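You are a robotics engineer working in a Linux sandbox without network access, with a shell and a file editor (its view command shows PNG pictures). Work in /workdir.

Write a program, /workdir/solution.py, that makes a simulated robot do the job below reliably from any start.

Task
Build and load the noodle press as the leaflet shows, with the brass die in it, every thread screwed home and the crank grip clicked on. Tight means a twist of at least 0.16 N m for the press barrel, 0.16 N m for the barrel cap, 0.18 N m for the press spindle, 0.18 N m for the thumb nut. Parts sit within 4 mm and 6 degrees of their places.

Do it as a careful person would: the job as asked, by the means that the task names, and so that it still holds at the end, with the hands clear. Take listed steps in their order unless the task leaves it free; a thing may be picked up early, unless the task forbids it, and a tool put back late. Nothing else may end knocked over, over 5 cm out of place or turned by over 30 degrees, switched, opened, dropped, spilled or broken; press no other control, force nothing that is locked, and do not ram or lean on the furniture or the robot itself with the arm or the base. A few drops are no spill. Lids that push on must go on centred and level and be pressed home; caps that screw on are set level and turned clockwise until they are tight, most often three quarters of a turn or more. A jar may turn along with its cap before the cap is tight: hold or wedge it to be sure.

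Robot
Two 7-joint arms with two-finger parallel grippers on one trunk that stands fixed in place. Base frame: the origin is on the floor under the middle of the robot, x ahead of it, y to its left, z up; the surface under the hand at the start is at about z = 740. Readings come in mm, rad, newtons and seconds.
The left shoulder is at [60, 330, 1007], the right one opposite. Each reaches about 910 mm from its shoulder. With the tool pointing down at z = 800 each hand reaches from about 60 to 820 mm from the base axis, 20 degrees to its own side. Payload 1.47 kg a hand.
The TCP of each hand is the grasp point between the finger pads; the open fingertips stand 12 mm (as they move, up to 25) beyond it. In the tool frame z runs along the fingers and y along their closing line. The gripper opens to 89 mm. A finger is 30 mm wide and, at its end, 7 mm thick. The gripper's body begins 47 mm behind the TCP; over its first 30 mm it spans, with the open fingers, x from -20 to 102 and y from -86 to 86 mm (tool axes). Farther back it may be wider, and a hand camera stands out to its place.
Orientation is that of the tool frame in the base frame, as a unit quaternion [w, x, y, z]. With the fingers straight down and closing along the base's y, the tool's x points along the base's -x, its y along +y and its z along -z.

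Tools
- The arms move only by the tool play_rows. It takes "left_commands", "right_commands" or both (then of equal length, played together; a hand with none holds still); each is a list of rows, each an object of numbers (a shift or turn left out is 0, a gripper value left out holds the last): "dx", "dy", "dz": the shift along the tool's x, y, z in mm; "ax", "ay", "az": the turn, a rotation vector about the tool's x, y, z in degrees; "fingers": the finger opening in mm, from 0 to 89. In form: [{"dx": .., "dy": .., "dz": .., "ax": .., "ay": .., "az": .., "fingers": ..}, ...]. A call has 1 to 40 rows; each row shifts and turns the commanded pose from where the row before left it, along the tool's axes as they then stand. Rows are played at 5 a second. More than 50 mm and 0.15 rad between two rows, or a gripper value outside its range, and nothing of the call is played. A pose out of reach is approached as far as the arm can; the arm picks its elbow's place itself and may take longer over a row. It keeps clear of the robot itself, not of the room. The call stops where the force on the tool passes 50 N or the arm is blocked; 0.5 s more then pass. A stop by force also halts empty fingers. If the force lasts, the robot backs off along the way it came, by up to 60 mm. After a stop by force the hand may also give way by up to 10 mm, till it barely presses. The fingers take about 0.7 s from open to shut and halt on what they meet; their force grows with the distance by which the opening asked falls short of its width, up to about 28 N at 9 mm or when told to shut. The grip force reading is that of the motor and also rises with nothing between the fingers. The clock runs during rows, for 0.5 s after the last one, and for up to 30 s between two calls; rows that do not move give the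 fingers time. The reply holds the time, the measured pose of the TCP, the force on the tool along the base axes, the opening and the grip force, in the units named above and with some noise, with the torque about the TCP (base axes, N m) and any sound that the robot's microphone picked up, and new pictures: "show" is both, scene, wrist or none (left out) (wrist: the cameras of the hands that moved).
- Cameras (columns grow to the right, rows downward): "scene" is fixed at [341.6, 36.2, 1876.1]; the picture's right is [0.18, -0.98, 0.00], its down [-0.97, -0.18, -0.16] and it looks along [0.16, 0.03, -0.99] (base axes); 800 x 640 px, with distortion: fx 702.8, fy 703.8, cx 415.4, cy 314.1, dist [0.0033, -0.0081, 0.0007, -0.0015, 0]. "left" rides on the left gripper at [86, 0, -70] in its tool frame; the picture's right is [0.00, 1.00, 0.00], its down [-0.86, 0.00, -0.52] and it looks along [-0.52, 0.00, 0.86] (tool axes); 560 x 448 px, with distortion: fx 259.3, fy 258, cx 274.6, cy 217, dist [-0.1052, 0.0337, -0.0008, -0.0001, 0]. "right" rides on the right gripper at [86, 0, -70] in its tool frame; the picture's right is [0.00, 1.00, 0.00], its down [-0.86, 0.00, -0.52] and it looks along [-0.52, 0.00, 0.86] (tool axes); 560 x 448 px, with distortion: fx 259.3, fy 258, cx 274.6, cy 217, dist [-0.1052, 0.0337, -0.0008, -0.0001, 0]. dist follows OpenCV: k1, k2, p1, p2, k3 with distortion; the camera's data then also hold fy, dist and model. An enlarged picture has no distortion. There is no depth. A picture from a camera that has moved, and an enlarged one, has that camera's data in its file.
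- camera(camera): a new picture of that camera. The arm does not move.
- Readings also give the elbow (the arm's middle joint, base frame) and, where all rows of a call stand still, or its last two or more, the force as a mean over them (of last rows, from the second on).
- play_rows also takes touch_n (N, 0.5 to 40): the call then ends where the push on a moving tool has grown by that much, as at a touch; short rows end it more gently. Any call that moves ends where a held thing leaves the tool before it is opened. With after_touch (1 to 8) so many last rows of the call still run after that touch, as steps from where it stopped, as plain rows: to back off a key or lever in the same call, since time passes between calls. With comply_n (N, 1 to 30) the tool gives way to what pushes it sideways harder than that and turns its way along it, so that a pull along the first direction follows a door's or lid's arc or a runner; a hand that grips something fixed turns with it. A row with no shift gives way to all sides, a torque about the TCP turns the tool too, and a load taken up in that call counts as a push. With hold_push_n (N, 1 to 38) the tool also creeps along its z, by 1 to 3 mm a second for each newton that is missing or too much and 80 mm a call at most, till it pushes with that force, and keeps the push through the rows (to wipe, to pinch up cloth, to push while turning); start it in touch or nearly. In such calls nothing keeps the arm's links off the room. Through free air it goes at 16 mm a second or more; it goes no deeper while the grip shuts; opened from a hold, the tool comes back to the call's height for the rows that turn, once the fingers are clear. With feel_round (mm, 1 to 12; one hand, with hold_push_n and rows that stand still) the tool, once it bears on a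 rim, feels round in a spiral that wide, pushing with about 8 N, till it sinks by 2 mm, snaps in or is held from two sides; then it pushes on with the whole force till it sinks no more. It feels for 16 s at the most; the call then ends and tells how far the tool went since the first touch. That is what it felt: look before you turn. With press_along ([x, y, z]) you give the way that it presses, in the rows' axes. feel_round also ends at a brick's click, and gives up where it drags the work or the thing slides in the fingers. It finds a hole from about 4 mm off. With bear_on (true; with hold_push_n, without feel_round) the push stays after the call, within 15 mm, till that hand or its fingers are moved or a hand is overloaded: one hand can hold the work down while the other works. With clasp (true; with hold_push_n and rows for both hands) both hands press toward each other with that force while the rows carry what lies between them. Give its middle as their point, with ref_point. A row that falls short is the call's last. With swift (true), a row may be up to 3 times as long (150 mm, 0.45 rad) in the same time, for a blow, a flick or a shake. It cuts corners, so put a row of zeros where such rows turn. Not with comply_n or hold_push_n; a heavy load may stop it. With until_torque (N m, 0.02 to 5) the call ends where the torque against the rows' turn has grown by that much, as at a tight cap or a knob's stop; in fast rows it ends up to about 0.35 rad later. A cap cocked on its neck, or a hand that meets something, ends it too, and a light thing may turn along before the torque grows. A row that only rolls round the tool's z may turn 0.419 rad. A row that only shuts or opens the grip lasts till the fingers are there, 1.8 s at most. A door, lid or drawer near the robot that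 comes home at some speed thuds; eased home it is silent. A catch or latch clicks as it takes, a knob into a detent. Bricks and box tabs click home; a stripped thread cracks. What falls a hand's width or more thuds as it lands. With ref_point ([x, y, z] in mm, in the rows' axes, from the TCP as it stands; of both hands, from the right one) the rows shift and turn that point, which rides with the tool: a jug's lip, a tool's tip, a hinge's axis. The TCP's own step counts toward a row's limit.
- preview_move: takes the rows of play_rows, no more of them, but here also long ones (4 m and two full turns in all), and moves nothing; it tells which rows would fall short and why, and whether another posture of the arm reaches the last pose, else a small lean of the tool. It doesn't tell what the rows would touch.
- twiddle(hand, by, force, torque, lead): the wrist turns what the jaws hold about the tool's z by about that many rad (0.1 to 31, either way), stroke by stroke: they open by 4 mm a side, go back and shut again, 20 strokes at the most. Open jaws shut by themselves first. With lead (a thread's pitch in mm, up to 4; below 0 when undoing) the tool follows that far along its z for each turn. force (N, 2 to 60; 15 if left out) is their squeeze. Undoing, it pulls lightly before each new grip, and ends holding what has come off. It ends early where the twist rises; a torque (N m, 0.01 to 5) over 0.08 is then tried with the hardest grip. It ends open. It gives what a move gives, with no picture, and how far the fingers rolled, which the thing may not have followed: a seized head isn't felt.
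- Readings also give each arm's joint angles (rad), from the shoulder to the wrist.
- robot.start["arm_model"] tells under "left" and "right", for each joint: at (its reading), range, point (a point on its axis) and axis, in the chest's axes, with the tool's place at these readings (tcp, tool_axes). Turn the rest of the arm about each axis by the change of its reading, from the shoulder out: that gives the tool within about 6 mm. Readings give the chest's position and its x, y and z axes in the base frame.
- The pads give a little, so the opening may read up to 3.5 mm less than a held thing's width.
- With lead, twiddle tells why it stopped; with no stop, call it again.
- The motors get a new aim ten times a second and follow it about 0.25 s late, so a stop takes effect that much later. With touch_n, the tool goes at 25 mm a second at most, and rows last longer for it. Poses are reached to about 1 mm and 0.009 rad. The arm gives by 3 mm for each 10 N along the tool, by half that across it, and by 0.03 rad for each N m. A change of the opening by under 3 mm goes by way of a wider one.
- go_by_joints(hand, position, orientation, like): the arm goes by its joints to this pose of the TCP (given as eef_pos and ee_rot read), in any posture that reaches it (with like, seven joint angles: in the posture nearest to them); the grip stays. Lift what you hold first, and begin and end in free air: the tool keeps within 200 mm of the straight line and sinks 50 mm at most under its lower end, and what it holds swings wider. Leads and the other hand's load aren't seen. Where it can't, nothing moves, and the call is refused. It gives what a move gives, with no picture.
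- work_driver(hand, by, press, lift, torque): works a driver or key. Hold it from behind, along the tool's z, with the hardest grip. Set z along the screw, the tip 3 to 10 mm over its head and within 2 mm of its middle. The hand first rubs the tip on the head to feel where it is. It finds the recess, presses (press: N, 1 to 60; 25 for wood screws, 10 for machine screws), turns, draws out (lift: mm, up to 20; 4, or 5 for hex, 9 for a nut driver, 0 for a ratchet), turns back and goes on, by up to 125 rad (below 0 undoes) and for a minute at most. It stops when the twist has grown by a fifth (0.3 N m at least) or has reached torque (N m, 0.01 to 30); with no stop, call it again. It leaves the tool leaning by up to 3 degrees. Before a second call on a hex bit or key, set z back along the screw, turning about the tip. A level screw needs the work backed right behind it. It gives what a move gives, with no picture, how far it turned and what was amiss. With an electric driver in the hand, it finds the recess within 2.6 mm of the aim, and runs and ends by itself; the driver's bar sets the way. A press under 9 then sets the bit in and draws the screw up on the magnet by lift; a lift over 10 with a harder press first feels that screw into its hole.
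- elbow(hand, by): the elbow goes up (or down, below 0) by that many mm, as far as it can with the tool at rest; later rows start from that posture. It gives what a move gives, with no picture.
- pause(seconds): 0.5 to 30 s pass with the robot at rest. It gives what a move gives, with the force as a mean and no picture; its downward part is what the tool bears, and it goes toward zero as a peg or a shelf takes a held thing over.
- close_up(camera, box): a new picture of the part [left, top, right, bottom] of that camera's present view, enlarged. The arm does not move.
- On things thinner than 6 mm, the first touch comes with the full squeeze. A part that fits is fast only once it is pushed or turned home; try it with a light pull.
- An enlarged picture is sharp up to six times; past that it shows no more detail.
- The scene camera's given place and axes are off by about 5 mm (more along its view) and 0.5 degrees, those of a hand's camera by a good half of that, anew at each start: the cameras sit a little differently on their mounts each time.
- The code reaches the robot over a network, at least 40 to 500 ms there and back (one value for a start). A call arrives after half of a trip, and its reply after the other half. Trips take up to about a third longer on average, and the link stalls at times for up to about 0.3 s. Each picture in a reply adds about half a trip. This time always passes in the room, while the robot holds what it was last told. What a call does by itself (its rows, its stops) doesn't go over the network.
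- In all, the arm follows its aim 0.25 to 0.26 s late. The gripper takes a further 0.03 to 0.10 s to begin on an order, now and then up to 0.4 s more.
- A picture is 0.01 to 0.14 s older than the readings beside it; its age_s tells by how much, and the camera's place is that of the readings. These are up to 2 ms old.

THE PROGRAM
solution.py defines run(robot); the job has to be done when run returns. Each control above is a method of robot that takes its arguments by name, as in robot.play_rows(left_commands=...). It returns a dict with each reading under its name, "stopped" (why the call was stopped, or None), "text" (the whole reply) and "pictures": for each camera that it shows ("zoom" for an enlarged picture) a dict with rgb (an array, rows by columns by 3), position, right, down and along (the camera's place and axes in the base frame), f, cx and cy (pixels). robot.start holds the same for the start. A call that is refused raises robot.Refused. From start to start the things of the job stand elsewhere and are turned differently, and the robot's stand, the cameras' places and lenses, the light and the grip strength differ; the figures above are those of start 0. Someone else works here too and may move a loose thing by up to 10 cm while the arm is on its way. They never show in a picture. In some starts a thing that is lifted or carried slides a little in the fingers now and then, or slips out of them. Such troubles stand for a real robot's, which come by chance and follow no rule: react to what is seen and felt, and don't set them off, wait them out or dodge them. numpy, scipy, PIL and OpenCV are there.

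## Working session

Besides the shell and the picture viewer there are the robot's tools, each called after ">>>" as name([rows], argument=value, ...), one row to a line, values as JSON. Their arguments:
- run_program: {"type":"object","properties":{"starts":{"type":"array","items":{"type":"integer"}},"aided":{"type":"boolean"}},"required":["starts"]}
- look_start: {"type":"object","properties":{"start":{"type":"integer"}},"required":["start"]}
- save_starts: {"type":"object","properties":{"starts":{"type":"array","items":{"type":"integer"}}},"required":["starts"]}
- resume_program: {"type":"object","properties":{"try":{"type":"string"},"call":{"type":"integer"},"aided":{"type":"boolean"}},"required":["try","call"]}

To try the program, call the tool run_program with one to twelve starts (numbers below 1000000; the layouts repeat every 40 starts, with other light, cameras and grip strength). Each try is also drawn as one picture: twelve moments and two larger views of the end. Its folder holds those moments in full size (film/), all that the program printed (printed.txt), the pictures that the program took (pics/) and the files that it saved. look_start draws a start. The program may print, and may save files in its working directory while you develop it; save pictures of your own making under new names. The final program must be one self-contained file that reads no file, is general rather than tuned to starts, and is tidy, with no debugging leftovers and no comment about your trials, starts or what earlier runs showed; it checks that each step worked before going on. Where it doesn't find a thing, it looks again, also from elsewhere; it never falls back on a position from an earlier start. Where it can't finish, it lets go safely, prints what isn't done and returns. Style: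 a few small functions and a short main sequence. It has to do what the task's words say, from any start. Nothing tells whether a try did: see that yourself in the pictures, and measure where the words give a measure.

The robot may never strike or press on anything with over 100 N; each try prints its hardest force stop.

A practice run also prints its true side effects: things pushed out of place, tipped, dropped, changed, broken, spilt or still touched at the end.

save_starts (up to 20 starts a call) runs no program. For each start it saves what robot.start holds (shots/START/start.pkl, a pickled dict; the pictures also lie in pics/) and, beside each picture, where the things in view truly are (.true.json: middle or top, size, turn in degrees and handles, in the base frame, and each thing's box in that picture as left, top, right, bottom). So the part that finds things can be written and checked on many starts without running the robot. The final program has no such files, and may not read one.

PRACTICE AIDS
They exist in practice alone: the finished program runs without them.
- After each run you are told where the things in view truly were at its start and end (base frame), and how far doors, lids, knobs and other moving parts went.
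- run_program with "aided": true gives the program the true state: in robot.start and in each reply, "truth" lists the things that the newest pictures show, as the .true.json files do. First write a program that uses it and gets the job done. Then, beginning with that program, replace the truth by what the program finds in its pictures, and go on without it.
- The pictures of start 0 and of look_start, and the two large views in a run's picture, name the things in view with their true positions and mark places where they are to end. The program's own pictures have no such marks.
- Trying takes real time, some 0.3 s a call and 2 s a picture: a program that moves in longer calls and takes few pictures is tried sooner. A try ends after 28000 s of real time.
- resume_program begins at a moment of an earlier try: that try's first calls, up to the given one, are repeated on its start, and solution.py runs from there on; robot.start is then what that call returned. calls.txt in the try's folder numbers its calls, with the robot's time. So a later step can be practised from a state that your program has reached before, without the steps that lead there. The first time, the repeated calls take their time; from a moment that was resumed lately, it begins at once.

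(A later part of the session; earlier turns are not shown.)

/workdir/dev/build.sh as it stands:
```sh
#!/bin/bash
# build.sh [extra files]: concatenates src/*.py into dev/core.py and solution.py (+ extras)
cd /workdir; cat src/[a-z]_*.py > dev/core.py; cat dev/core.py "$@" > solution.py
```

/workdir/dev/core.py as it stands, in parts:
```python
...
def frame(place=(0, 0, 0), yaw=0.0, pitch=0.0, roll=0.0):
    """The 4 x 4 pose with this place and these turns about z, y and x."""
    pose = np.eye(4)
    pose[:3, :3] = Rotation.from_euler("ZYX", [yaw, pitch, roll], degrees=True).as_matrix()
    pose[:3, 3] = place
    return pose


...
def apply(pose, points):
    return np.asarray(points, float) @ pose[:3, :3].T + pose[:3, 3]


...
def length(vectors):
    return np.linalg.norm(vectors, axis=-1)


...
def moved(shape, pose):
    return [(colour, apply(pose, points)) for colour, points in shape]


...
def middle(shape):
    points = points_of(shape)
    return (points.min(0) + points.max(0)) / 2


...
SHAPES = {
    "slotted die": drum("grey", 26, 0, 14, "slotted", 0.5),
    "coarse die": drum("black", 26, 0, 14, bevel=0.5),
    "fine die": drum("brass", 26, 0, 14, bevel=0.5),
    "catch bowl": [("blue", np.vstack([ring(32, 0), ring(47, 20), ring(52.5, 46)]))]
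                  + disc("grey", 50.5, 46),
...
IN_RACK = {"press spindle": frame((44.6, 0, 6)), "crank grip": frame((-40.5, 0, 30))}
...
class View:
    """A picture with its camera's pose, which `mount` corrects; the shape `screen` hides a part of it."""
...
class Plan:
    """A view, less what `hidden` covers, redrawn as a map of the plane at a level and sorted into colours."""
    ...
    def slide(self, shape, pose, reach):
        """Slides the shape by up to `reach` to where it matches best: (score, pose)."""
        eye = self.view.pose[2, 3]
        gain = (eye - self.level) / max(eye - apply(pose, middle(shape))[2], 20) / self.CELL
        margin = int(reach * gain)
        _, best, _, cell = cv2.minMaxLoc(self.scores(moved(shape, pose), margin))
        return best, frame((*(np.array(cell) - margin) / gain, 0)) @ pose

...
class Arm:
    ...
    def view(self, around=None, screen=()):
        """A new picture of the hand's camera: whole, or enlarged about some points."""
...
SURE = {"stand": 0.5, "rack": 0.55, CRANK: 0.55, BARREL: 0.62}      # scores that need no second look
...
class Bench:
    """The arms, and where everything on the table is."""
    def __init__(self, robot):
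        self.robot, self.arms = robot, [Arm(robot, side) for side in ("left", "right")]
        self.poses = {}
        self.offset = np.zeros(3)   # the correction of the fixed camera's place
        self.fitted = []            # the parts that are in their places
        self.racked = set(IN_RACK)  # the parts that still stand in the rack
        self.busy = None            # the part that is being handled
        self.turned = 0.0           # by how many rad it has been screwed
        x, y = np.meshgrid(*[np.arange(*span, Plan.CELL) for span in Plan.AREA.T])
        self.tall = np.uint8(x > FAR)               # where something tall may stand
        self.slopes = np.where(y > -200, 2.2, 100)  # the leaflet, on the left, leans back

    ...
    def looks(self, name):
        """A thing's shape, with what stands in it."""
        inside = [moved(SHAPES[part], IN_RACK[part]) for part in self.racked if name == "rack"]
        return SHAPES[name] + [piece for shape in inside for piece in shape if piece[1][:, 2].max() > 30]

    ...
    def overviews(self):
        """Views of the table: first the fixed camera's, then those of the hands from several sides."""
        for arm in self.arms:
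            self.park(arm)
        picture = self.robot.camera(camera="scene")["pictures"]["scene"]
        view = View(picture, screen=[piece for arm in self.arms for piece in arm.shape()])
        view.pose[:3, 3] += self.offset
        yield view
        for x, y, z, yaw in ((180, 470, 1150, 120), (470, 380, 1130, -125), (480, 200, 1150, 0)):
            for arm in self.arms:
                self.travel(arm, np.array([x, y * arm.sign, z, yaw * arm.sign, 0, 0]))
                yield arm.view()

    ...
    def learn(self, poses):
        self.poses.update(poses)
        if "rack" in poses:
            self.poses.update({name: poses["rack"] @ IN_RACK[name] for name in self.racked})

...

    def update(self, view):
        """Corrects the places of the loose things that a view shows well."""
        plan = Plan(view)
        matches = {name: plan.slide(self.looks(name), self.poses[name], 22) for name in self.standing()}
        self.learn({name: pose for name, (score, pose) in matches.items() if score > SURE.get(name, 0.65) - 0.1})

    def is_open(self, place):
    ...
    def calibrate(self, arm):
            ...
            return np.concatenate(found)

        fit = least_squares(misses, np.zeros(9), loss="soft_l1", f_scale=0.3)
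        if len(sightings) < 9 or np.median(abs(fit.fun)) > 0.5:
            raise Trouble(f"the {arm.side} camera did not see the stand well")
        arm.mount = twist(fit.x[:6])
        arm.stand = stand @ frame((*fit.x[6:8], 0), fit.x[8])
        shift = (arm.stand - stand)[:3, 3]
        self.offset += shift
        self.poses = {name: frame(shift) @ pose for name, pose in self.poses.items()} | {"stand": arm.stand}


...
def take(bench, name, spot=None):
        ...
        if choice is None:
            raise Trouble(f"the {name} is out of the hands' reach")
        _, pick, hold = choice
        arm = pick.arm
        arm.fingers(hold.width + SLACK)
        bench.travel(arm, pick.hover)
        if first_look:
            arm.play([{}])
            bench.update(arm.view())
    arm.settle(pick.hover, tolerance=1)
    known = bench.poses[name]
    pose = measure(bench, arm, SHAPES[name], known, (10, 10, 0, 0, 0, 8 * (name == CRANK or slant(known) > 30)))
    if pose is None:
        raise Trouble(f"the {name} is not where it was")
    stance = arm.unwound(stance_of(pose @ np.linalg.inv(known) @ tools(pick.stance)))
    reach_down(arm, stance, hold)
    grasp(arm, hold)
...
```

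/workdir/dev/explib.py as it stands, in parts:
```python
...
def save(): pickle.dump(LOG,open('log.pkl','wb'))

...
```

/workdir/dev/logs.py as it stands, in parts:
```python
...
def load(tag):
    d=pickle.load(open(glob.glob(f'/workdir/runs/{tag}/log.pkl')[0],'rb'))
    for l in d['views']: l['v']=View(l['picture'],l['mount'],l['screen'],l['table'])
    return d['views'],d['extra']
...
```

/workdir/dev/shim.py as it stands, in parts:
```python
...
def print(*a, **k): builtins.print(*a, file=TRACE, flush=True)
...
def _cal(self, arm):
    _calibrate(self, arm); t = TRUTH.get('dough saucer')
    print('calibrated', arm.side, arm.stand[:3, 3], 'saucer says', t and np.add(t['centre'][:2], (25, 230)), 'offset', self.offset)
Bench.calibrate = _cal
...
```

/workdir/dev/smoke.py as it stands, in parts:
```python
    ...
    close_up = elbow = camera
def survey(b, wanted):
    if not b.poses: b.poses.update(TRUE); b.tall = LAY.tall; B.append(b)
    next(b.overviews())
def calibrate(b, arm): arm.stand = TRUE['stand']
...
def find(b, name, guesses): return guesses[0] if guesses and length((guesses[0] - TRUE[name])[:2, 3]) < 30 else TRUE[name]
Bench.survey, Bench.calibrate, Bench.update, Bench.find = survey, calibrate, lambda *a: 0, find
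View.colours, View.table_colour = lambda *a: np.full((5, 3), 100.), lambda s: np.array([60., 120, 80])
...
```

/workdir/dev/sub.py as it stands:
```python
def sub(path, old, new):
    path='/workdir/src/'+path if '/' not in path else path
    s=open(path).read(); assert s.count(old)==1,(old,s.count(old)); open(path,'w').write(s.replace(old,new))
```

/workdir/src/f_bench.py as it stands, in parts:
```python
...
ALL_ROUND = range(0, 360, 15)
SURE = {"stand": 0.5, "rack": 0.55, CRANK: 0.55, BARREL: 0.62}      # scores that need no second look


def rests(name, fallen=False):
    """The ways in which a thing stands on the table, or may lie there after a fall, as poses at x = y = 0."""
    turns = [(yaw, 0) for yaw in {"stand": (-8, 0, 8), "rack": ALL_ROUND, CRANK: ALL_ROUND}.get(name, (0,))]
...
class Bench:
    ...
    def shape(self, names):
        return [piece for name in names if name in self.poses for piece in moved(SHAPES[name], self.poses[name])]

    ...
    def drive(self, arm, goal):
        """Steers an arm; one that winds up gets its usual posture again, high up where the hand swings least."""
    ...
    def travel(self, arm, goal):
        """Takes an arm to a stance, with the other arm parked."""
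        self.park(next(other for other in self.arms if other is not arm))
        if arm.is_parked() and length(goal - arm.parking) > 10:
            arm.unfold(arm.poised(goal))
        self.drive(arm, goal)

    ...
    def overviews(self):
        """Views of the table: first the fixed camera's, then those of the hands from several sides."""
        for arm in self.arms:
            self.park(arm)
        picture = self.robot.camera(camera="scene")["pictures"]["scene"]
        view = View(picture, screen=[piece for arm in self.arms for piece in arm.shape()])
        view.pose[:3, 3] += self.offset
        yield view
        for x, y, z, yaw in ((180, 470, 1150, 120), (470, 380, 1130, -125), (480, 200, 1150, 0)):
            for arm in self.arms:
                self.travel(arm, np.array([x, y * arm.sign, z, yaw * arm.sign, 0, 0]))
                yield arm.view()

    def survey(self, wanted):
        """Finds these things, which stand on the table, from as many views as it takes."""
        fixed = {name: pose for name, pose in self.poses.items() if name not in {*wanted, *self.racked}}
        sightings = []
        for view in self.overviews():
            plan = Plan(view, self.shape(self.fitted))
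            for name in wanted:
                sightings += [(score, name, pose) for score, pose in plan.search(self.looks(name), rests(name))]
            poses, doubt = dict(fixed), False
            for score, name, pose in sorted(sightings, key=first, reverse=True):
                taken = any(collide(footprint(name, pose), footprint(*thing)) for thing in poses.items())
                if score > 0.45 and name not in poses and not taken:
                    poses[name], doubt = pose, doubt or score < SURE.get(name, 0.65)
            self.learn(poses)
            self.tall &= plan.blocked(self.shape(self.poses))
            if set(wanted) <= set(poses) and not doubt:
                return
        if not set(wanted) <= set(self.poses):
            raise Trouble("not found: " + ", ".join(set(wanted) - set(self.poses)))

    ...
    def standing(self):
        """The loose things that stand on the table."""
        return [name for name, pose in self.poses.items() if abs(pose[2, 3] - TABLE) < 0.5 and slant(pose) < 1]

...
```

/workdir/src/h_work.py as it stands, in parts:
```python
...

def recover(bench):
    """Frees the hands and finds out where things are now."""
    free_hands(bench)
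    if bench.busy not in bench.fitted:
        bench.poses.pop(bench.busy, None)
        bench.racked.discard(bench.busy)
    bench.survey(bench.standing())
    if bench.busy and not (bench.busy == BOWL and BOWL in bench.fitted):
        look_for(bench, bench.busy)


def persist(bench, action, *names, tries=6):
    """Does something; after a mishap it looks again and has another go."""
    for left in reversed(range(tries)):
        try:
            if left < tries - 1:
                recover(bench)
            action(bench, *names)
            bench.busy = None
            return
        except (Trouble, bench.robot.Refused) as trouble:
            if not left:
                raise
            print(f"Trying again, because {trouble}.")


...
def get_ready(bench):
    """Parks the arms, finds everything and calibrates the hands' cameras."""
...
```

View /workdir/dev/m245.png

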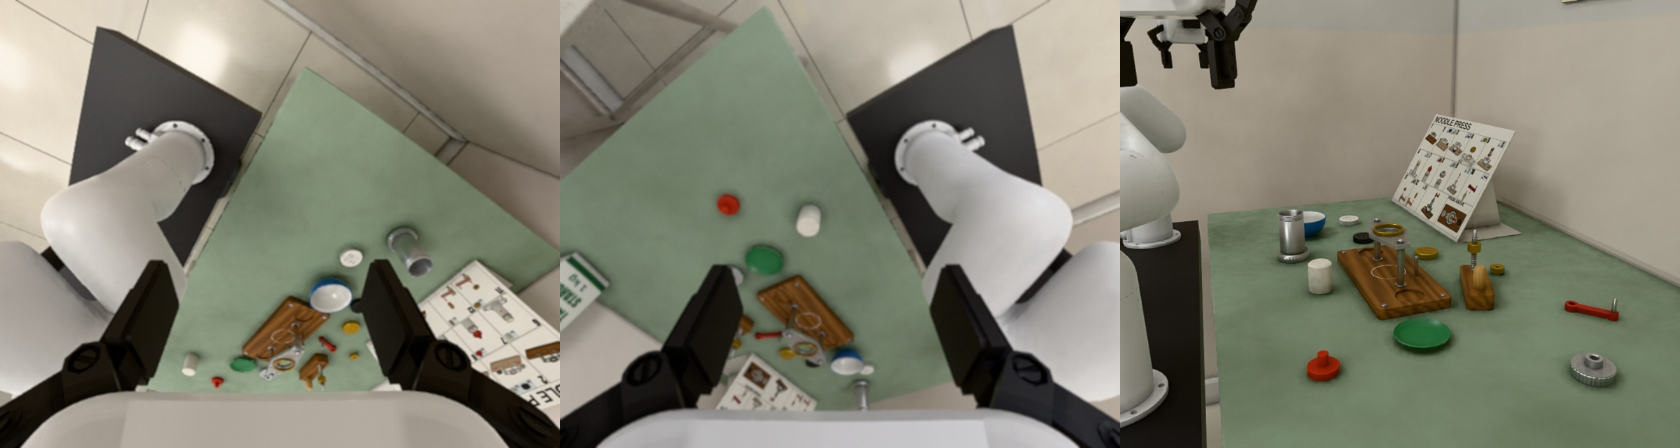

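```bash
cd /workdir; cp -r src src_v050; cat > /tmp/e.py <<'EOF'
from sub import sub
sub('f_bench.py', '''        for x, y, z, yaw in ((180, 470, 1150, 120), (470, 380, 1130, -125), (480, 200, 1150, 0)):
            for arm in self.arms:
                self.travel(arm, np.array([x, y * arm.sign, z, yaw * arm.sign, 0, 0]))
                yield arm.view()
''', '''        for stance, arm in itertools.product(LOOKOUTS, self.arms):
            self.travel(arm, np.multiply(stance, (1, arm.sign, 1, arm.sign, 1, 1)))
            yield arm.view()
''')
sub('f_bench.py', '''# scores that need no second look
''', '''# scores that need no second look
# The stances from which the left hand looks over the table; the right hand's are mirrored.
LOOKOUTS = ((590, 200, 1150, 0, 35, 0), (480, 200, 1150, 0, 0, 0), (470, 380, 1130, -125, 0, 0),
            (180, 470, 1150, 120, 0, 0))
''')
sub('f_bench.py', '''    def survey(self, wanted):
        """Finds these things, which stand on the table, from as many views as it takes."""
''', '''    def survey(self, wanted, thorough=False):
        """Finds these things, which stand on the table, from as many views as it takes, or from all."""
''')
sub('f_bench.py', '''and not doubt:''', '''and not doubt and not thorough:''')
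sub('h_work.py', '''def recover(bench):''', '''def recover(bench, thorough):''')
sub('h_work.py', '''    bench.survey(bench.standing())''', '''    bench.survey(bench.standing(), thorough)''')
sub('h_work.py', '''    for left in reversed(range(tries)):
        try:
            if left < tries - 1:
                recover(bench)
''', '''    for mishaps in range(tries):
        try:
            if mishaps:
                recover(bench, thorough=mishaps == 2)
''')
sub('h_work.py', '''            if not left:
''', '''            if mishaps == tries - 1:
''')
sub('/workdir/dev/smoke.py', 'def survey(b, wanted):', 'def survey(b, wanted, thorough=False):')
sub('/workdir/dev/smoke.py', '    next(b.overviews())', '    list(b.overviews()) if thorough or b.fitted else next(b.overviews())')
EOF
cd dev; export PYTHONPATH=$PYTHONPATH:.; python /tmp/e.py; cat > x8.py <<'EOF'

def errs(bench):
    return ' '.join(f"{n.split()[-1][:4]}{length(apply(p, middle(SHAPES[n]))[:2] - TRUTH[n]['centre'][:2]):.0f}" for n, p in bench.poses.items() if n in TRUTH)
_search = Plan.search; SC = {}
def search(self, shape, rests, tile=90):
    r = _search(self, shape, rests, tile)
    n = next((n for n in SHAPES if SHAPES[n][0] is shape[0]), None)
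    if n in TRUTH:
        d = [(s, length(apply(p, middle(SHAPES[n]))[:2] - TRUTH[n]['centre'][:2])) for s, p in r]
        good = max([x for x in d if x[1] < 30], default=(0, 0)); bad = max([x for x in d if x[1] >= 30], default=(0, 0))
        SC.setdefault(self.view.index, []).append(f'{100*good[0]:2.0f}/{100*bad[0]:2.0f}')
    return r
Plan.search = search
def lab(bench):
    get_ready(bench); print('READY', NOW[0], errs(bench), 'tall', bench.tall.sum())
    bench.survey(bench.standing(), True); print('FULL', NOW[0], errs(bench), 'tall', bench.tall.sum())
    for k, v in SC.items(): print('SC', f'{k:2d}', *v)
    np.save('tall.npy', bench.tall)
def run(robot): drive(robot, lab)
EOF
cd ..; bash dev/build.sh dev/shim.py dev/x8.py; cd dev; export OMP_NUM_THREADS=1; (python smoke.py 28 0.25 2>&1 | tail -14) & (python smoke.py 7 0.25 2>&1 | tail -14); wait
```

```text
Trying again, because the slotted die is not where it was.
die die bowl Trying again, because the fine die does not sit right.
die barrel Trying again, because the rice dough is not where it was.
Trying again, because the rice dough does not sit right.
dough Trying again, because the press piston does not sit right.
Trying again, because the press piston does not sit right.
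piston Trying again, because the barrel cap does not sit right.
Trying again, because the barrel cap does not sit right.
cap Trying again, because the press spindle is not where it was.
spindle Trying again, because the press crank is not where it was.
crank Trying again, because the thumb nut is not where it was.
nut grip The press is built and loaded.
7 calls 834
die Trying again, because the coarse die is not where it was.
die Trying again, because the catch bowl is not where it was.
Trying again, because the catch bowl is not where it was.
Trying again, because the catch bowl is not where it was.
Trying again, because the catch bowl is not where it was.
bowl Trying again, because the fine die is not where it was.
die Trying again, because the press crank is not where it was.
Trying again, because the press barrel is not where it was.
barrel dough Trying again, because the press piston does not sit right.
Trying again, because the press piston does not sit right.
piston Trying again, because the barrel cap is not where it was.
cap Trying again, because the press spindle does not sit right.
spindle crank nut grip The press is built and loaded.
28 calls 991
```

>>> run_program(starts=[245,202,163,243,19,59], aided=true)

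```text
start 245: the program ran to its end; ended at 286 s after 102 calls; force stops 0; side effects: none; picture: runs/053_start245/film.png
truly, at the start (base frame, mm): catch bowl middle [517.0, 178.0, 763.0], turned 106.0 degrees; fine die middle [681.0, 73.0, 747.0], turned -98.0 degrees; slotted die middle [502.0, 291.0, 747.0], turned 89.0 degrees; coarse die middle [639.0, 162.0, 747.0], turned -145.0 degrees; rice dough middle [325.0, -332.0, 769.0], turned -43.0 degrees; press piston middle [462.0, -439.0, 755.0], turned -90.0 degrees; press crank middle [673.0, -35.0, 759.0], turned 158.0 degrees; press barrel middle [574.0, 391.0, 792.0], turned -173.0 degrees; barrel cap middle [594.0, -284.0, 754.0], turned -101.0 degrees; press spindle middle [701.0, -121.0, 799.0], turned -82.0 degrees; thumb nut middle [795.0, -48.0, 747.0], turned -10.0 degrees; crank grip middle [713.0, -205.0, 791.0], turned -82.0 degrees; dough saucer middle [490.0, -280.0, 747.0], turned -90.0 degrees
truly, at the end (base frame, mm): catch bowl middle [517.0, 178.0, 763.0], turned 106.0 degrees; fine die middle [681.0, 73.0, 747.0], turned -98.0 degrees; slotted die middle [502.0, 291.0, 747.0], turned 89.0 degrees; coarse die middle [639.0, 162.0, 747.0], turned -145.0 degrees; rice dough middle [325.0, -332.0, 769.0], turned -43.0 degrees; press piston middle [462.0, -439.0, 755.0], turned -90.0 degrees; press crank middle [673.0, -35.0, 759.0], turned 158.0 degrees; press barrel middle [574.0, 391.0, 792.0], turned -173.0 degrees; barrel cap middle [594.0, -284.0, 754.0], turned -101.0 degrees; press spindle middle [701.0, -121.0, 799.0], turned -82.0 degrees; thumb nut middle [795.0, -48.0, 747.0], turned -10.0 degrees; crank grip middle [713.0, -205.0, 791.0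], turned -82.0 degrees
ran t277 r511 events 0 BAD die[-13 226 -15]t0 die[125 327 -15]t0 bowl[  2 228 -20]t0 (12) crank yaw 158.0

start 202: the program ran to its end; ended at 284 s after 94 calls; force stops 0; side effects: none; picture: runs/053_start202/film.png
truly, at the start (base frame, mm): catch bowl middle [413.0, 20.0, 763.0], turned 165.0 degrees; fine die middle [803.0, 312.0, 747.0], turned -118.0 degrees; slotted die middle [681.0, 452.0, 747.0], turned 48.0 degrees; coarse die middle [448.0, 208.0, 747.0], turned -26.0 degrees; rice dough middle [705.0, -296.0, 769.0], turned 23.0 degrees; press piston middle [478.0, -233.0, 755.0], turned 68.0 degrees; press crank middle [579.0, -249.0, 759.0], turned 67.0 degrees; press barrel middle [669.0, 273.0, 792.0], turned -137.0 degrees; barrel cap middle [673.0, 137.0, 754.0], turned 75.0 degrees; press spindle middle [702.0, -40.0, 799.0], turned -89.0 degrees; thumb nut middle [841.0, 75.0, 747.0], turned 118.0 degrees; crank grip middle [703.0, -125.0, 791.0], turned -89.0 degrees; dough saucer middle [540.0, -130.0, 747.0], turned -90.0 degrees
truly, at the end (base frame, mm): catch bowl middle [413.0, 20.0, 763.0], turned 165.0 degrees; fine die middle [803.0, 312.0, 747.0], turned -118.0 degrees; slotted die middle [681.0, 452.0, 747.0], turned 48.0 degrees; coarse die middle [448.0, 208.0, 747.0], turned -26.0 degrees; rice dough middle [705.0, -296.0, 769.0], turned 23.0 degrees; press piston middle [478.0, -233.0, 755.0], turned 68.0 degrees; press crank middle [579.0, -249.0, 759.0], turned 67.0 degrees; press barrel middle [669.0, 273.0, 792.0], turned -137.0 degrees; barrel cap middle [673.0, 137.0, 754.0], turned 75.0 degrees; press spindle middle [702.0, -40.0, 799.0], turned -89.0 degrees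; thumb nut middle [841.0, 75.0, 747.0], turned 118.0 degrees; crank grip middle [703.0, -125.0, 791.0], turned -89.0 degrees
ran t275 r501 events 0 BAD die[116 238 -15]t0 die[-117  224  -15]t0 bowl[-152  -79  -20]t0 (12) crank yaw 67.0

start 163: the program ran to its end; ended at 288 s after 94 calls; force stops 0; side effects: none; picture: runs/053_start163/film.png
truly, at the start (base frame, mm): catch bowl middle [413.0, 246.0, 763.0], turned 161.0 degrees; fine die middle [640.0, -2.0, 747.0], turned -60.0 degrees; slotted die middle [542.0, 298.0, 747.0], turned 37.0 degrees; coarse die middle [537.0, 147.0, 747.0], turned -52.0 degrees; rice dough middle [379.0, -95.0, 769.0], turned -126.0 degrees; press piston middle [325.0, -363.0, 755.0], turned 97.0 degrees; press crank middle [801.0, -360.0, 759.0], turned -50.0 degrees; press barrel middle [358.0, 94.0, 792.0], turned -3.0 degrees; barrel cap middle [678.0, -507.0, 754.0], turned 107.0 degrees; press spindle middle [667.0, -172.0, 799.0], turned -111.0 degrees; thumb nut middle [740.0, -143.0, 747.0], turned 171.0 degrees; crank grip middle [636.0, -251.0, 791.0], turned -111.0 degrees; dough saucer middle [490.0, -330.0, 747.0], turned -90.0 degrees
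truly, at the end (base frame, mm): catch bowl middle [413.0, 246.0, 763.0], turned 161.0 degrees; fine die middle [640.0, -2.0, 747.0], turned -60.0 degrees; slotted die middle [542.0, 298.0, 747.0], turned 37.0 degrees; coarse die middle [537.0, 147.0, 747.0], turned -52.0 degrees; rice dough middle [379.0, -95.0, 769.0], turned -126.0 degrees; press piston middle [325.0, -363.0, 755.0], turned 97.0 degrees; press crank middle [801.0, -360.0, 759.0], turned -50.0 degrees; press barrel middle [358.0, 94.0, 792.0], turned -3.0 degrees; barrel cap middle [678.0, -507.0, 754.0], turned 107.0 degrees; press spindle middle [667.0, -172.0, 799.0], turned -111.0 degrees; thumb nut middle [740.0, -143.0, 747.0], turned 171.0 degrees; crank grip middle [636.0, -251.0, 791.0], turned -111.0 degrees
ran t279 r520 events 0 BAD die[ 27 283 -15]t0 die[ 22 362 -15]t0 bowl[-102  346  -20]t0 (12) crank yaw -50.0

start 243: the program ran to its end; ended at 298 s after 94 calls; force stops 0; side effects: none; picture: runs/053_start243/film.png
truly, at the start (base frame, mm): catch bowl middle [413.0, 246.0, 763.0], turned 161.0 degrees; fine die middle [640.0, -2.0, 747.0], turned -60.0 degrees; slotted die middle [542.0, 298.0, 747.0], turned 37.0 degrees; coarse die middle [537.0, 147.0, 747.0], turned -52.0 degrees; rice dough middle [379.0, -95.0, 769.0], turned -126.0 degrees; press piston middle [324.0, -363.0, 755.0], turned 97.0 degrees; press crank middle [801.0, -360.0, 759.0], turned -50.0 degrees; press barrel middle [358.0, 94.0, 792.0], turned -3.0 degrees; barrel cap middle [678.0, -507.0, 754.0], turned 107.0 degrees; press spindle middle [667.0, -172.0, 799.0], turned -111.0 degrees; thumb nut middle [740.0, -144.0, 747.0], turned 171.0 degrees; crank grip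 middle [636.0, -251.0, 791.0], turned -111.0 degrees; dough saucer middle [490.0, -330.0, 747.0], turned -90.0 degrees; spindle rack middle [651.0, -214.0, 761.0], turned -111.0 degrees
truly, at the end (base frame, mm): catch bowl middle [413.0, 246.0, 763.0], turned 161.0 degrees; fine die middle [640.0, -2.0, 747.0], turned -60.0 degrees; slotted die middle [542.0, 298.0, 747.0], turned 37.0 degrees; coarse die middle [537.0, 147.0, 747.0], turned -52.0 degrees; rice dough middle [379.0, -95.0, 769.0], turned -126.0 degrees; press piston middle [324.0, -363.0, 755.0], turned 97.0 degrees; press crank middle [801.0, -360.0, 759.0], turned -50.0 degrees; press barrel middle [358.0, 94.0, 792.0], turned -3.0 degrees; barrel cap middle [678.0, -507.0, 754.0], turned 107.0 degrees; press spindle middle [667.0, -172.0, 799.0], turned -111.0 degrees; thumb nut middle [740.0, -144.0, 747.0], turned 171.0 degrees; crank grip middle [636.0, -251.0, 791.0], turned -111.0 degrees
ran t290 r536 events 0 BAD die[ 27 283 -15]t0 die[ 22 362 -15]t0 bowl[-102  346  -20]t0 (12) crank yaw -50.0

start 19: the program ran to its end; ended at 223 s after 83 calls; force stops 0; side effects: none; picture: runs/053_start19/film.png
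truly, at the start (base frame, mm): catch bowl middle [426.0, 144.0, 763.0], turned -157.0 degrees; fine die middle [707.0, 87.0, 747.0], turned 105.0 degrees; slotted die middle [733.0, 237.0, 747.0], turned -144.0 degrees; coarse die middle [666.0, -39.0, 747.0], turned -61.0 degrees; rice dough middle [403.0, -309.0, 769.0], turned 70.0 degrees; press piston middle [504.0, -526.0, 755.0], turned 110.0 degrees; press crank middle [900.0, -345.0, 759.0], turned -154.0 degrees; press barrel middle [637.0, 206.0, 792.0], turned 179.0 degrees; barrel cap middle [841.0, -175.0, 754.0], turned 158.0 degrees; press spindle middle [684.0, -183.0, 799.0], turned -102.0 degrees; thumb nut middle [798.0, -502.0, 747.0], turned 113.0 degrees; crank grip middle [666.0, -266.0, 791.0], turned -102.0 degrees; dough saucer middle [540.0, -330.0, 747.0], turned -90.0 degrees; spindle rack middle [675.0, -227.0, 761.0], turned -102.0 degrees
truly, at the end (base frame, mm): catch bowl middle [426.0, 144.0, 763.0], turned -157.0 degrees; fine die middle [707.0, 87.0, 747.0], turned 105.0 degrees; slotted die middle [733.0, 237.0, 747.0], turned -144.0 degrees; coarse die middle [666.0, -39.0, 747.0], turned -61.0 degrees; rice dough middle [403.0, -309.0, 769.0], turned 70.0 degrees; press piston middle [504.0, -526.0, 755.0], turned 110.0 degrees; press crank middle [900.0, -345.0, 759.0], turned -154.0 degrees; press barrel middle [637.0, 206.0, 792.0], turned 179.0 degrees; barrel cap middle [841.0, -175.0, 754.0], turned 158.0 degrees; press spindle middle [684.0, -183.0, 799.0], turned -102.0 degrees; thumb nut middle [798.0, -502.0, 747.0], turned 113.0 degrees; crank grip middle [666.0, -266.0, 791.0], turned -102.0 degrees
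ran t216 r398 events 0 BAD die[169 222 -15]t0 die[102 176 -15]t0 bowl[-138  244  -20]t0 (12) crank yaw -154.0

start 59: the program ran to its end; ended at 256 s after 83 calls; force stops 0; side effects: none; picture: runs/053_start59/film.png
truly, at the start (base frame, mm): catch bowl middle [426.0, 144.0, 763.0], turned -157.0 degrees; fine die middle [707.0, 87.0, 747.0], turned 105.0 degrees; slotted die middle [733.0, 237.0, 747.0], turned -144.0 degrees; coarse die middle [666.0, -39.0, 747.0], turned -61.0 degrees; rice dough middle [403.0, -309.0, 769.0], turned 70.0 degrees; press piston middle [504.0, -526.0, 755.0], turned 110.0 degrees; press crank middle [900.0, -345.0, 759.0], turned -154.0 degrees; press barrel middle [637.0, 206.0, 792.0], turned 179.0 degrees; barrel cap middle [841.0, -175.0, 754.0], turned 158.0 degrees; press spindle middle [684.0, -183.0, 799.0], turned -102.0 degrees; thumb nut middle [798.0, -502.0, 747.0], turned 113.0 degrees; crank grip middle [666.0, -266.0, 791.0], turned -102.0 degrees; dough saucer middle [540.0, -330.0, 747.0], turned -90.0 degrees; spindle rack middle [675.0, -227.0, 761.0], turned -102.0 degrees
truly, at the end (base frame, mm): catch bowl middle [426.0, 144.0, 763.0], turned -157.0 degrees; fine die middle [707.0, 87.0, 747.0], turned 105.0 degrees; slotted die middle [733.0, 237.0, 747.0], turned -144.0 degrees; coarse die middle [666.0, -39.0, 747.0], turned -61.0 degrees; rice dough middle [403.0, -309.0, 769.0], turned 70.0 degrees; press piston middle [504.0, -526.0, 755.0], turned 110.0 degrees; press crank middle [900.0, -345.0, 759.0], turned -154.0 degrees; press barrel middle [637.0, 206.0, 792.0], turned 179.0 degrees; barrel cap middle [841.0, -175.0, 754.0], turned 158.0 degrees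; press spindle middle [684.0, -183.0, 799.0], turned -102.0 degrees; thumb nut middle [798.0, -502.0, 747.0], turned 113.0 degrees; crank grip middle [666.0, -266.0, 791.0], turned -102.0 degrees
ran t249 r471 events 0 BAD die[167 222 -15]t0 die[100 176 -15]t0 bowl[-140  244  -20]t0 (12) crank yaw -154.0
```

```bash
cd /workdir; for s in 245 202 163 243 19 59; do echo == $s; grep -h '^READY\|^FULL\|^!!\|^SC\|UNTW' runs/053_start$s/trace.txt | cut -c1-150; done; python - <<'EOF'
import cv2, glob, numpy as np
t = [cv2.resize(np.rot90(np.load(f'/workdir/runs/053_start{s}/tall.npy')[::-1])*200+30, (280, 183)) for s in (245, 202, 163, 243, 19, 59)]
e = sorted(glob.glob('/workdir/runs/053_start245/pics/*.png'))
top = np.hstack([cv2.resize(cv2.imread(f), (560, 448)) for f in e[4:7]])
cv2.imwrite('/workdir/dev/m245.png', np.vstack([top, cv2.cvtColor(np.hstack(t), cv2.COLOR_GRAY2BGR)]))
EOF
```

```text
== 245
READY 149.9 pist10 cap9 die4 die4 bowl4 nut11 die4 cran1 barr6 spin10 grip10 doug11 tall 89184
FULL 277.4 pist10 cap1 die1 die1 bowl1 nut1 die1 cran2 barr0 spin2 grip1 doug1 tall 78309
SC  2  0/56  0/10  0/19  0/ 0  0/37  0/32 83/ 0 74/26  0/20 25/ 0
SC  3 74/61 84/14 88/32 80/10 45/47  0/47  0/26 78/51 62/30 79/44
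SC  4 42/41 83/15 84/32 62/16  0/68  0/49  0/28 84/43 60/27 79/47
SC  5 74/36 61/16  0/13 84/10 72/44 63/47  0/18  0/51  0/27  0/31
SC  6 35/42 66/18  9/ 9 71/21  0/65 70/48 72/17 85/40  0/29  0/24
SC 17 82/ 2 73/30  0/ 9  0/14  0/ 0 16/ 0  0/55  0/19  0/37  0/33
SC 18 10/28 79/52 88/33 84/13 76/10 80/43 71/61 61/30 42/48  0/53
SC 19  0/27 84/44 85/32 82/15 63/15 79/46 44/41 59/27  0/68  0/48
SC 20  0/19  0/52  0/14 62/18 80/10  0/22 77/39  0/27 73/45 62/50
SC 21 72/17 85/40  8/ 9 64/20 72/22  0/24 34/44  0/29  0/64 70/46
SC 22  0/ 0  0/52 87/ 3 84/22 51/ 5  0/38 79/35  0/ 0 69/47  0/50
SC 23 73/25 81/47  0/19  0/ 7  0/ 0 22/57  0/46  0/37  0/45 82/51
SC 24  0/21  0/48 68/24  0/32 62/10 49/36 45/31 45/22 62/37  0/48
SC 25 67/17  0/44 44/12 22/32 57/22 20/34 32/38 32/23  0/37 84/32
== 202
READY 138.7 doug4 die5 cap3 die4 nut2 barr3 pist3 die5 cran3 grip2 spin2 bowl2 tall 72360
FULL 275.2 doug2 die1 cap1 die4 nut1 barr2 pist2 die2 cran2 grip2 spin3 bowl2 tall 69331
SC  2  0/33  0/11  0/20  0/ 0  0/32 79/24  0/ 0  0/38  0/ 0 41/12
SC  3 71/63 81/52 88/34 35/36 77/62 73/45 71/31 82/52 57/24 80/42
SC  4  0/53 71/20 80/35  8/ 0 42/50 84/35 68/28 71/51 61/26 76/38
SC  5  0/53 83/32  0/12 78/14  0/39  0/41 73/21  0/44 50/25  0/22
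SC 16 79/25  0/20  0/38  0/12 40/13  0/32  0/ 0  0/33  0/ 0  0/ 0
SC 17 77/46 88/34 82/52 81/51 79/45 78/64 70/30 73/64 56/24 24/35
SC 18 83/34 80/35 71/49 54/22 76/37 45/50 67/26  0/54 62/26 23/ 0
SC 19  0/41  0/12  0/46 83/30  0/24  0/41 73/21  0/58 49/23 76/15
SC 20  0/36  0/19  0/35 76/34  0/28  0/46 71/30  0/30 69/27 71/15
SC 21  0/46 84/16 73/52 71/37 31/37 70/39  0/ 0 67/54  0/ 0  0/ 0
SC 22 81/29  0/11  0/46  0/11  0/20  0/38 80/29  0/38 62/25  0/ 0
SC 23  0/47 72/18  0/53 80/14  0/40  0/39 51/14 47/24 19/25 64/ 8
SC 24  0/31  0/20 26/37 68/10  0/40  0/31 59/25  0/22 48/23 61/ 7
== 163
READY 139.8 nut2 pist23 cap6 cran25 spin6 grip5 die3 die3 die3 bowl2 doug3 barr3 tall 91732
FULL 279.2 nut2 pist0 cap0 cran24 spin2 grip1 die1 die2 die2 bowl1 doug2 barr2 tall 90608
SC  2  0/45  0/20  0/35  0/ 0  0/37  0/37 74/33 70/33 60/26 74/60
SC  3 78/26 86/22 89/34 73/17  0/47  0/45 12/31  0/52 51/15 81/58
SC  4 71/57 83/13 88/33 19/17  0/49 55/43 15/27 82/53 59/13 78/66
SC  5 80/62 84/39 62/18 76/23 74/48 68/46 71/ 0  0/53  0/21  0/37
SC 16 74/59 75/33 70/55 59/26  0/35  0/21  0/45  0/ 0  0/36  0/37
SC 17 83/58 22/32  0/52 57/15 90/34 83/19 77/31 77/17  0/43 41/45
SC 18 80/65 34/27 82/53 58/15 89/31 83/12 72/55 25/16 78/43  0/48
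SC 19  0/38 71/ 1  0/54  0/23 58/19 87/42 78/37 77/20 70/46 73/48
SC 20  0/39 68/ 0  0/43  0/24 67/12 84/48  0/35 44/17 76/38 69/39
SC 21  0/12  0/11  0/51  0/20  0/ 6 69/14 75/29 53/18  0/45  0/43
SC 22 50/ 0 78/28 79/34 58/21  0/35  0/ 7  0/50  0/ 0  0/39  0/45
SC 23 65/46 53/ 7  0/40  0/29 73/28 80/38 57/37 74/27 70/44 69/45
SC 24  0/27 73/20 71/42 49/19 21/21 71/18 43/48 49/18 80/38 58/40
== 243
READY 147.0 pist2 doug2 die2 cap5 nut7 cran10 barr3 die8 die3 grip7 spin6 bowl3 tall 95251
FULL 289.9 pist2 doug2 die1 cap1 nut1 cran11 barr3 die1 die1 grip1 spin2 bowl1 tall 87095
SC  2 50/49 55/35 72/37 30/20 63/46 73/43 79/27 68/41 63/31 65/50
SC  3 42/55 79/11 88/34 43/22  0/45  0/74  7/30  0/53 51/15 75/48
SC  4 55/52 82/18 88/31 28/21  0/51 61/45 24/28 81/54 56/13 80/63
SC  5 75/57 81/37 66/15 72/20 69/47 67/56 62/ 0  0/54  0/23  0/37
SC 16 79/27 71/43 72/36 68/42 66/52 62/31 64/46 55/35 48/48 30/20
SC 17  0/30  0/75 87/35  0/53 76/47 53/ 0  0/46 80/14 44/55 42/18
SC 18  0/27 47/46 87/32 80/53 78/62 59/ 0  0/50 56/ 8 50/54  0/18
SC 19 62/ 0 69/55 68/16  0/54  0/39  0/24 69/48 81/34 74/65 71/23
SC 20 66/ 3 76/39 49/ 9  0/45  0/37  0/24 67/39 83/47  0/36 44/19
SC 21  0/ 0  0/57  0/ 0  0/52  0/ 0  0/ 0  0/45 68/ 7 73/32 52/18
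SC 22 75/28  0/41  0/35 76/34 49/16 55/22  0/44  0/ 7  0/49  0/ 0
SC 23 36/ 0 64/48 59/24  0/49 43/31  0/22 64/46 71/37 45/38 67/26
SC 24 72/18 81/36  0/20 70/42  0/25 31/18 55/41 69/17 30/46 45/13
== 19
READY 87.2 die3 pist2 nut1 doug2 cap2 bowl2 die3 die2 cran2 barr5 grip0 spin1 tall 82810
FULL 216.1 die1 pist2 nut2 doug1 cap3 bowl1 die1 die0 cran1 barr0 grip1 spin1 tall 70978
SC  2 71/56 73/49 84/34 77/ 3 65/38 80/36 83/29 77/51 66/18 81/49
SC 13 83/34 83/28 79/50 81/37 77/52 76/ 3 73/48 72/57 67/18 65/38
SC 14 89/22  0/23  0/57 45/51 77/51 50/ 3 74/59 75/57 57/19 84/46
SC 15 85/32 16/27 81/57 41/49 81/52  7/ 4 73/46 74/48 59/15 67/50
SC 16  0/18  0/ 0  0/26 55/32  0/38 77/12 21/39  0/36  0/ 0 48/47
SC 17  0/13 75/ 3  0/23 66/38  0/38 77/11  0/32  0/34  0/24  0/35
SC 18 88/ 0  0/ 0  0/38  0/44  0/50  2/ 0  0/45 71/31  0/ 0 74/35
SC 19  0/28 75/23 77/58 82/36 75/40  0/ 0 27/12  0/56 58/19  0/45
SC 20 65/ 7  0/ 0  0/37  0/35  0/29 71/ 0 54/20  0/24  0/ 0  0/30
SC 21 25/31 73/23 72/28 82/28  0/38 71/ 0  0/14  0/35 52/19  0/32
== 59
READY 103.6 doug3 nut2 die9 pist2 die6 cap9 barr9 cran10 die11 bowl6 spin2 grip3 tall 76589
FULL 249.3 doug1 nut2 die2 pist1 die3 cap1 barr2 cran2 die3 bowl1 spin2 grip2 tall 67458
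SC  2 55/50 69/32 78/34 46/19 63/40 83/44 73/27 69/49 59/21 80/57
SC  3 78/60 75/57 90/23 73/ 3 85/47 53/47  0/23 78/53 61/19  0/57
SC 14 81/43 81/56 79/34 73/27 70/33 70/48 63/39 60/20 58/52 72/ 3
SC 15 52/46  0/56 90/24  0/23 71/59 78/53 82/47 60/19 76/59 76/ 4
SC 16 72/43 83/57 87/34 32/26 73/47 82/52 68/50 63/17 74/54 13/ 4
SC 17 55/32  0/31  0/21  0/ 0 26/38  0/36 46/46  0/ 0  0/35 77/11
SC 18 77/39  0/23  0/16 77/ 4 21/31  0/44  0/39  0/23  0/36 78/12
SC 19  0/43  0/38 88/ 5  0/ 0  0/48  0/53 74/35  0/ 0 73/32  0/ 0
SC 20 83/36 80/58  0/32 75/24 31/13 76/41  0/47 59/18  0/61  0/ 0
SC 21 60/34 33/46 69/22 46/18 53/19 58/34  0/30 37/26  0/38 71/ 0
SC 22 85/29 75/28 32/32 73/23  0/ 0  0/38  0/35 53/19  0/36 72/ 0
```

View /workdir/dev/m245.png

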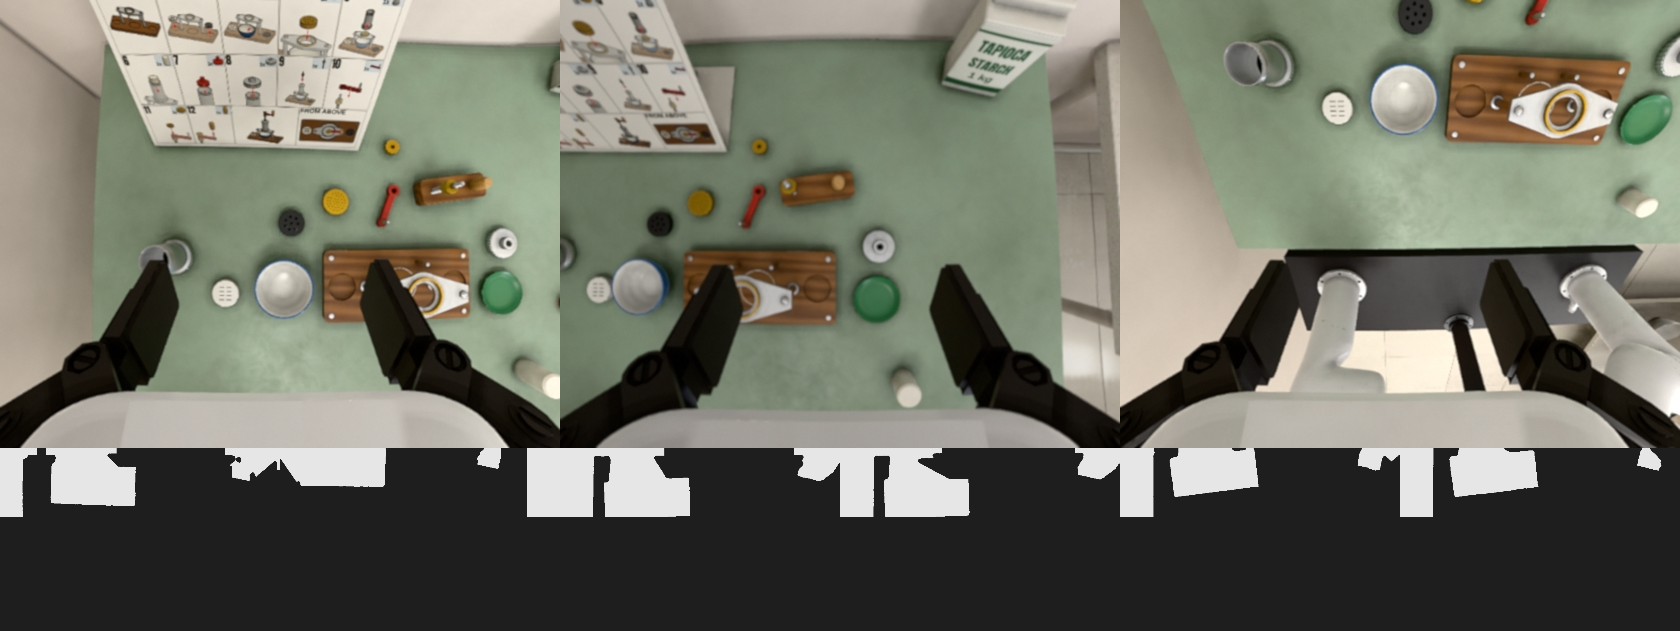

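```bash
cd /workdir; cat > /tmp/e.py <<'EOF'
from sub import sub
sub('f_bench.py', '''        self.offset = np.zeros(3)   # the correction of the fixed camera's place
''', '')
sub('f_bench.py', '''        self.offset += shift
''', '')
sub('f_bench.py', '''        view = View(picture, screen=[piece for arm in self.arms for piece in arm.shape()])
        view.pose[:3, 3] += self.offset
        yield view
''', '''        yield self.aligned(View(picture, screen=[piece for arm in self.arms for piece in arm.shape()]))
''')
sub('f_bench.py', '''            yield arm.view()
''', '''            yield self.aligned(arm.view())
''')
sub('f_bench.py', '''    def update(self, view):
        """Corrects the places of the loose things that a view shows well."""
        plan = Plan(view)
        matches = {name: plan.slide(self.looks(name), self.poses[name], 22) for name in self.standing()}
        self.learn({name: pose for name, (score, pose) in matches.items() if score > SURE.get(name, 0.65) - 0.1})
''', '''    def matches(self, view, reach):
        """The poses of the loose things that a view shows well, within reach of where they are thought to be."""
        plan = Plan(view)
        found = {name: plan.slide(self.looks(name), self.poses[name], reach) for name in self.standing()}
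        return {name: pose for name, (score, pose) in found.items() if score > SURE.get(name, 0.65) - 0.1}

    def aligned(self, view):
        """The view, shifted so that it agrees with most of what is known."""
        shifts = [(self.poses[name] - pose)[:3, 3] for name, pose in self.matches(view, 35).items()]
        if shifts:
            shift = frame(np.median(shifts, 0))
            view.pose, view.screen = shift @ view.pose, moved(view.screen, shift)
        return view
''')
sub('h_work.py', 'bench.update(arm.view())', 'bench.learn(bench.matches(arm.view(), 22))')
sub('/workdir/dev/smoke.py', 'Bench.survey, Bench.calibrate, Bench.update, Bench.find = survey, calibrate, lambda *a: 0, find', 'Bench.survey, Bench.calibrate, Bench.matches, Bench.find = survey, calibrate, lambda *a: {}, find')
sub('/workdir/dev/shim.py', ", 'offset', self.offset)", ")")
EOF
cd dev; export PYTHONPATH=$PYTHONPATH:.; python /tmp/e.py; cd ..; bash dev/build.sh; cd dev; cat > talign.py <<'EOF'
"""replays first surveys, and checks aligned() on later overviews: talign.py GLOB"""
import sys, glob, pickle, core
from core import *
np.set_printoptions(precision=0, suppress=True)
def mk(l, raw=False): return View(l['picture'], np.eye(4) if raw else l['mount'], l['screen'], l['table'])
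def blank():
    b = Bench.__new__(Bench); b.poses, b.fitted, b.racked = {}, [], set(IN_RACK); b.tall = np.ones((920, 600), np.uint8); return b
def errs(poses, T, shift=0): return ' '.join(f"{length((apply(p, middle(SHAPES[n])) + shift)[:2] - T[n]['centre'][:2]):.0f}" for n, p in poses.items() if n in T)
for d in sorted(glob.glob('/workdir/runs/' + sys.argv[1])):
    L = pickle.load(open(d + '/log.pkl', 'rb')); V = L['views']; n0 = next(i for i, l in enumerate(V) if 'calibrate' in l['by'])
    if n0 > 3:
        b = blank(); b.overviews = lambda: (b.aligned(mk(l)) for l in V[2:n0])
        b.survey([n for n in SHAPES if n not in IN_RACK])
        print(d[-12:], 'first', n0 - 2, errs(b.poses, V[n0 + 9]['truth'], (L['extra']['stand'] - b.poses['stand'])[:3, 3]))
    for i, l in enumerate(V):
        if i > n0 and 'survey' in l['by'] and l['picture']['rgb'].shape[1] == 800:
            b = blank(); b.poses = l['poses']; b.racked = {n for n in IN_RACK if n in b.poses and b.poses[n][2, 3] < 800}
            v = b.aligned(mk(l, True)); print(d[-12:], i, 'new', (v.pose - v.given)[:2, 3], 'old', (mk(l).pose - v.given)[:2, 3], len(b.matches(v, 22)), '|', errs(b.matches(v, 22), l['truth']), '| old', errs(b.matches(mk(l), 30), l['truth']))
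EOF
export OMP_NUM_THREADS=1; python talign.py '053*' > /tmp/a1 2>&1 & python talign.py '049*' > /tmp/a2 2>&1; wait; cat /tmp/a1 /tmp/a2
```

```text
053_start163 first 4 4 2 4 5 2 2 2 0 3 1 1 3
053_start163 16 new [ 11. -11.] old [-4. -2.] 6 | 6 6 11 9 | old 22 23 29 26
/053_start19 13 new [-6.  3.] old [-7.  2.] 12 | 2 2 1 0 2 2 1 2 0 3 | old 3 2 1 2 4 2 3 2 2 5
053_start202 first 4 0 2 5 0 1 1 2 3 1 4 3 3
053_start202 16 new [-9. -3.] old [-1. -4.] 1 | 4 | old 10
053_start243 first 4 3 3 4 7 5 7 3 4 3 6 6 4
053_start243 16 new [6. 8.] old [-1.  1.] 10 | 8 9 2 2 2 0 9 4 | old 2 2 9 10 12 10 2 7
053_start245 first 5 4 1 2 4 4 1 4 1 1 1 2 8
053_start245 17 new [ -4. -10.] old [ -2. -10.] 2 | 10 9 | old 10 10
/053_start59 first 2 3 2 2 2 1 2 3 4 5 1 2 3
/053_start59 14 new [12. -7.] old [ 9. -4.] 11 | 6 5 5 5 6 6 6 4 5 | old 3 2 2 2 2 1 3 0 3 4
049_start101 33 new [-4.  1.] old [-5.  2.] 7 | 2 2 1 1 0 | old 2 2 2 2 0
049_start103 15 new [-6. -9.] old [-5. -9.] 11 | 2 2 2 3 2 2 3 2 4 | old 1 2 2 3 1 2 3 2 4
049_start104 27 new [-3.  9.] old [-3.  9.] 8 | 2 1 1 1 1 1 | old 2 1 1 1 1 1
049_start104 34 new [-3.  9.] old [-3.  9.] 8 | 2 2 1 1 2 2 | old 2 2 1 1 2 2
049_start104 45 new [-3.  9.] old [-3.  9.] 7 | 2 2 1 1 2 | old 2 2 1 1 2
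049_start105 first 7 5 3 3 5 3 3 3 2 4 3 3 2
049_start105 58 new [-7.  6.] old [-7.  3.] 3 | 3 | old 3
049_start105 69 new [-7.  3.] old [-7.  3.] 2 |  | old 
049_start107 15 new [10.  1.] old [10.  1.] 11 | 1 1 3 3 2 1 1 2 2 | old 1 1 3 3 2 1 1 1 3
049_start109 27 new [ 0. -1.] old [ 0. -1.] 8 | 1 1 1 1 1 0 | old 1 1 1 1 1 0
049_start109 34 new [0. 0.] old [ 0. -1.] 8 | 2 1 1 1 2 2 | old 1 1 1 1 0 1
049_start109 58 new [ 0. -1.] old [ 0. -1.] 4 | 1 1 | old 1 1
049_start109 73 new [ 0. -1.] old [ 0. -1.] 3 | 1 | old 1
/049_start21 31 new [ 0. -3.] old [-1. -2.] 7 | 1 1 1 2 3 | old 1 1 3 2 3
/049_start21 61 new [ 0. -3.] old [-1. -2.] 3 | 1 | old 2
/049_start28 19 new [-9. -3.] old [-8. -3.] 10 | 1 2 2 3 1 3 2 0 | old 1 2 2 3 1 2 2 0
/049_start28 26 new [-7. -3.] old [-8. -3.] 10 | 1 2 1 2 2 2 2 1 | old 1 2 2 3 2 2 2 1
/049_start28 60 new [-7. -3.] old [-8. -3.] 4 | 2 1 | old 2 3
/049_start28 75 new [-9. -3.] old [-8. -3.] 3 | 2 | old 2
```

```bash
cd /workdir; bash dev/build.sh; cd dev; export OMP_NUM_THREADS=1; (python smoke.py 28 0.2 2>&1 | tail -2) & (python smoke.py 12 0.2 2>&1 | tail -2); wait; cd ..; awk 'length>120' solution.py; grep -n "offset\b\|\.update(" solution.py; cp solution.py dev/solution_v054.py
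```

```text
piston cap spindle crank nut grip The press is built and loaded.
12 calls 663
spindle crank nut grip The press is built and loaded.
28 calls 760
978:        self.poses.update(poses)
980:            self.poses.update({name: poses["rack"] @ IN_RACK[name] for name in self.racked})
```

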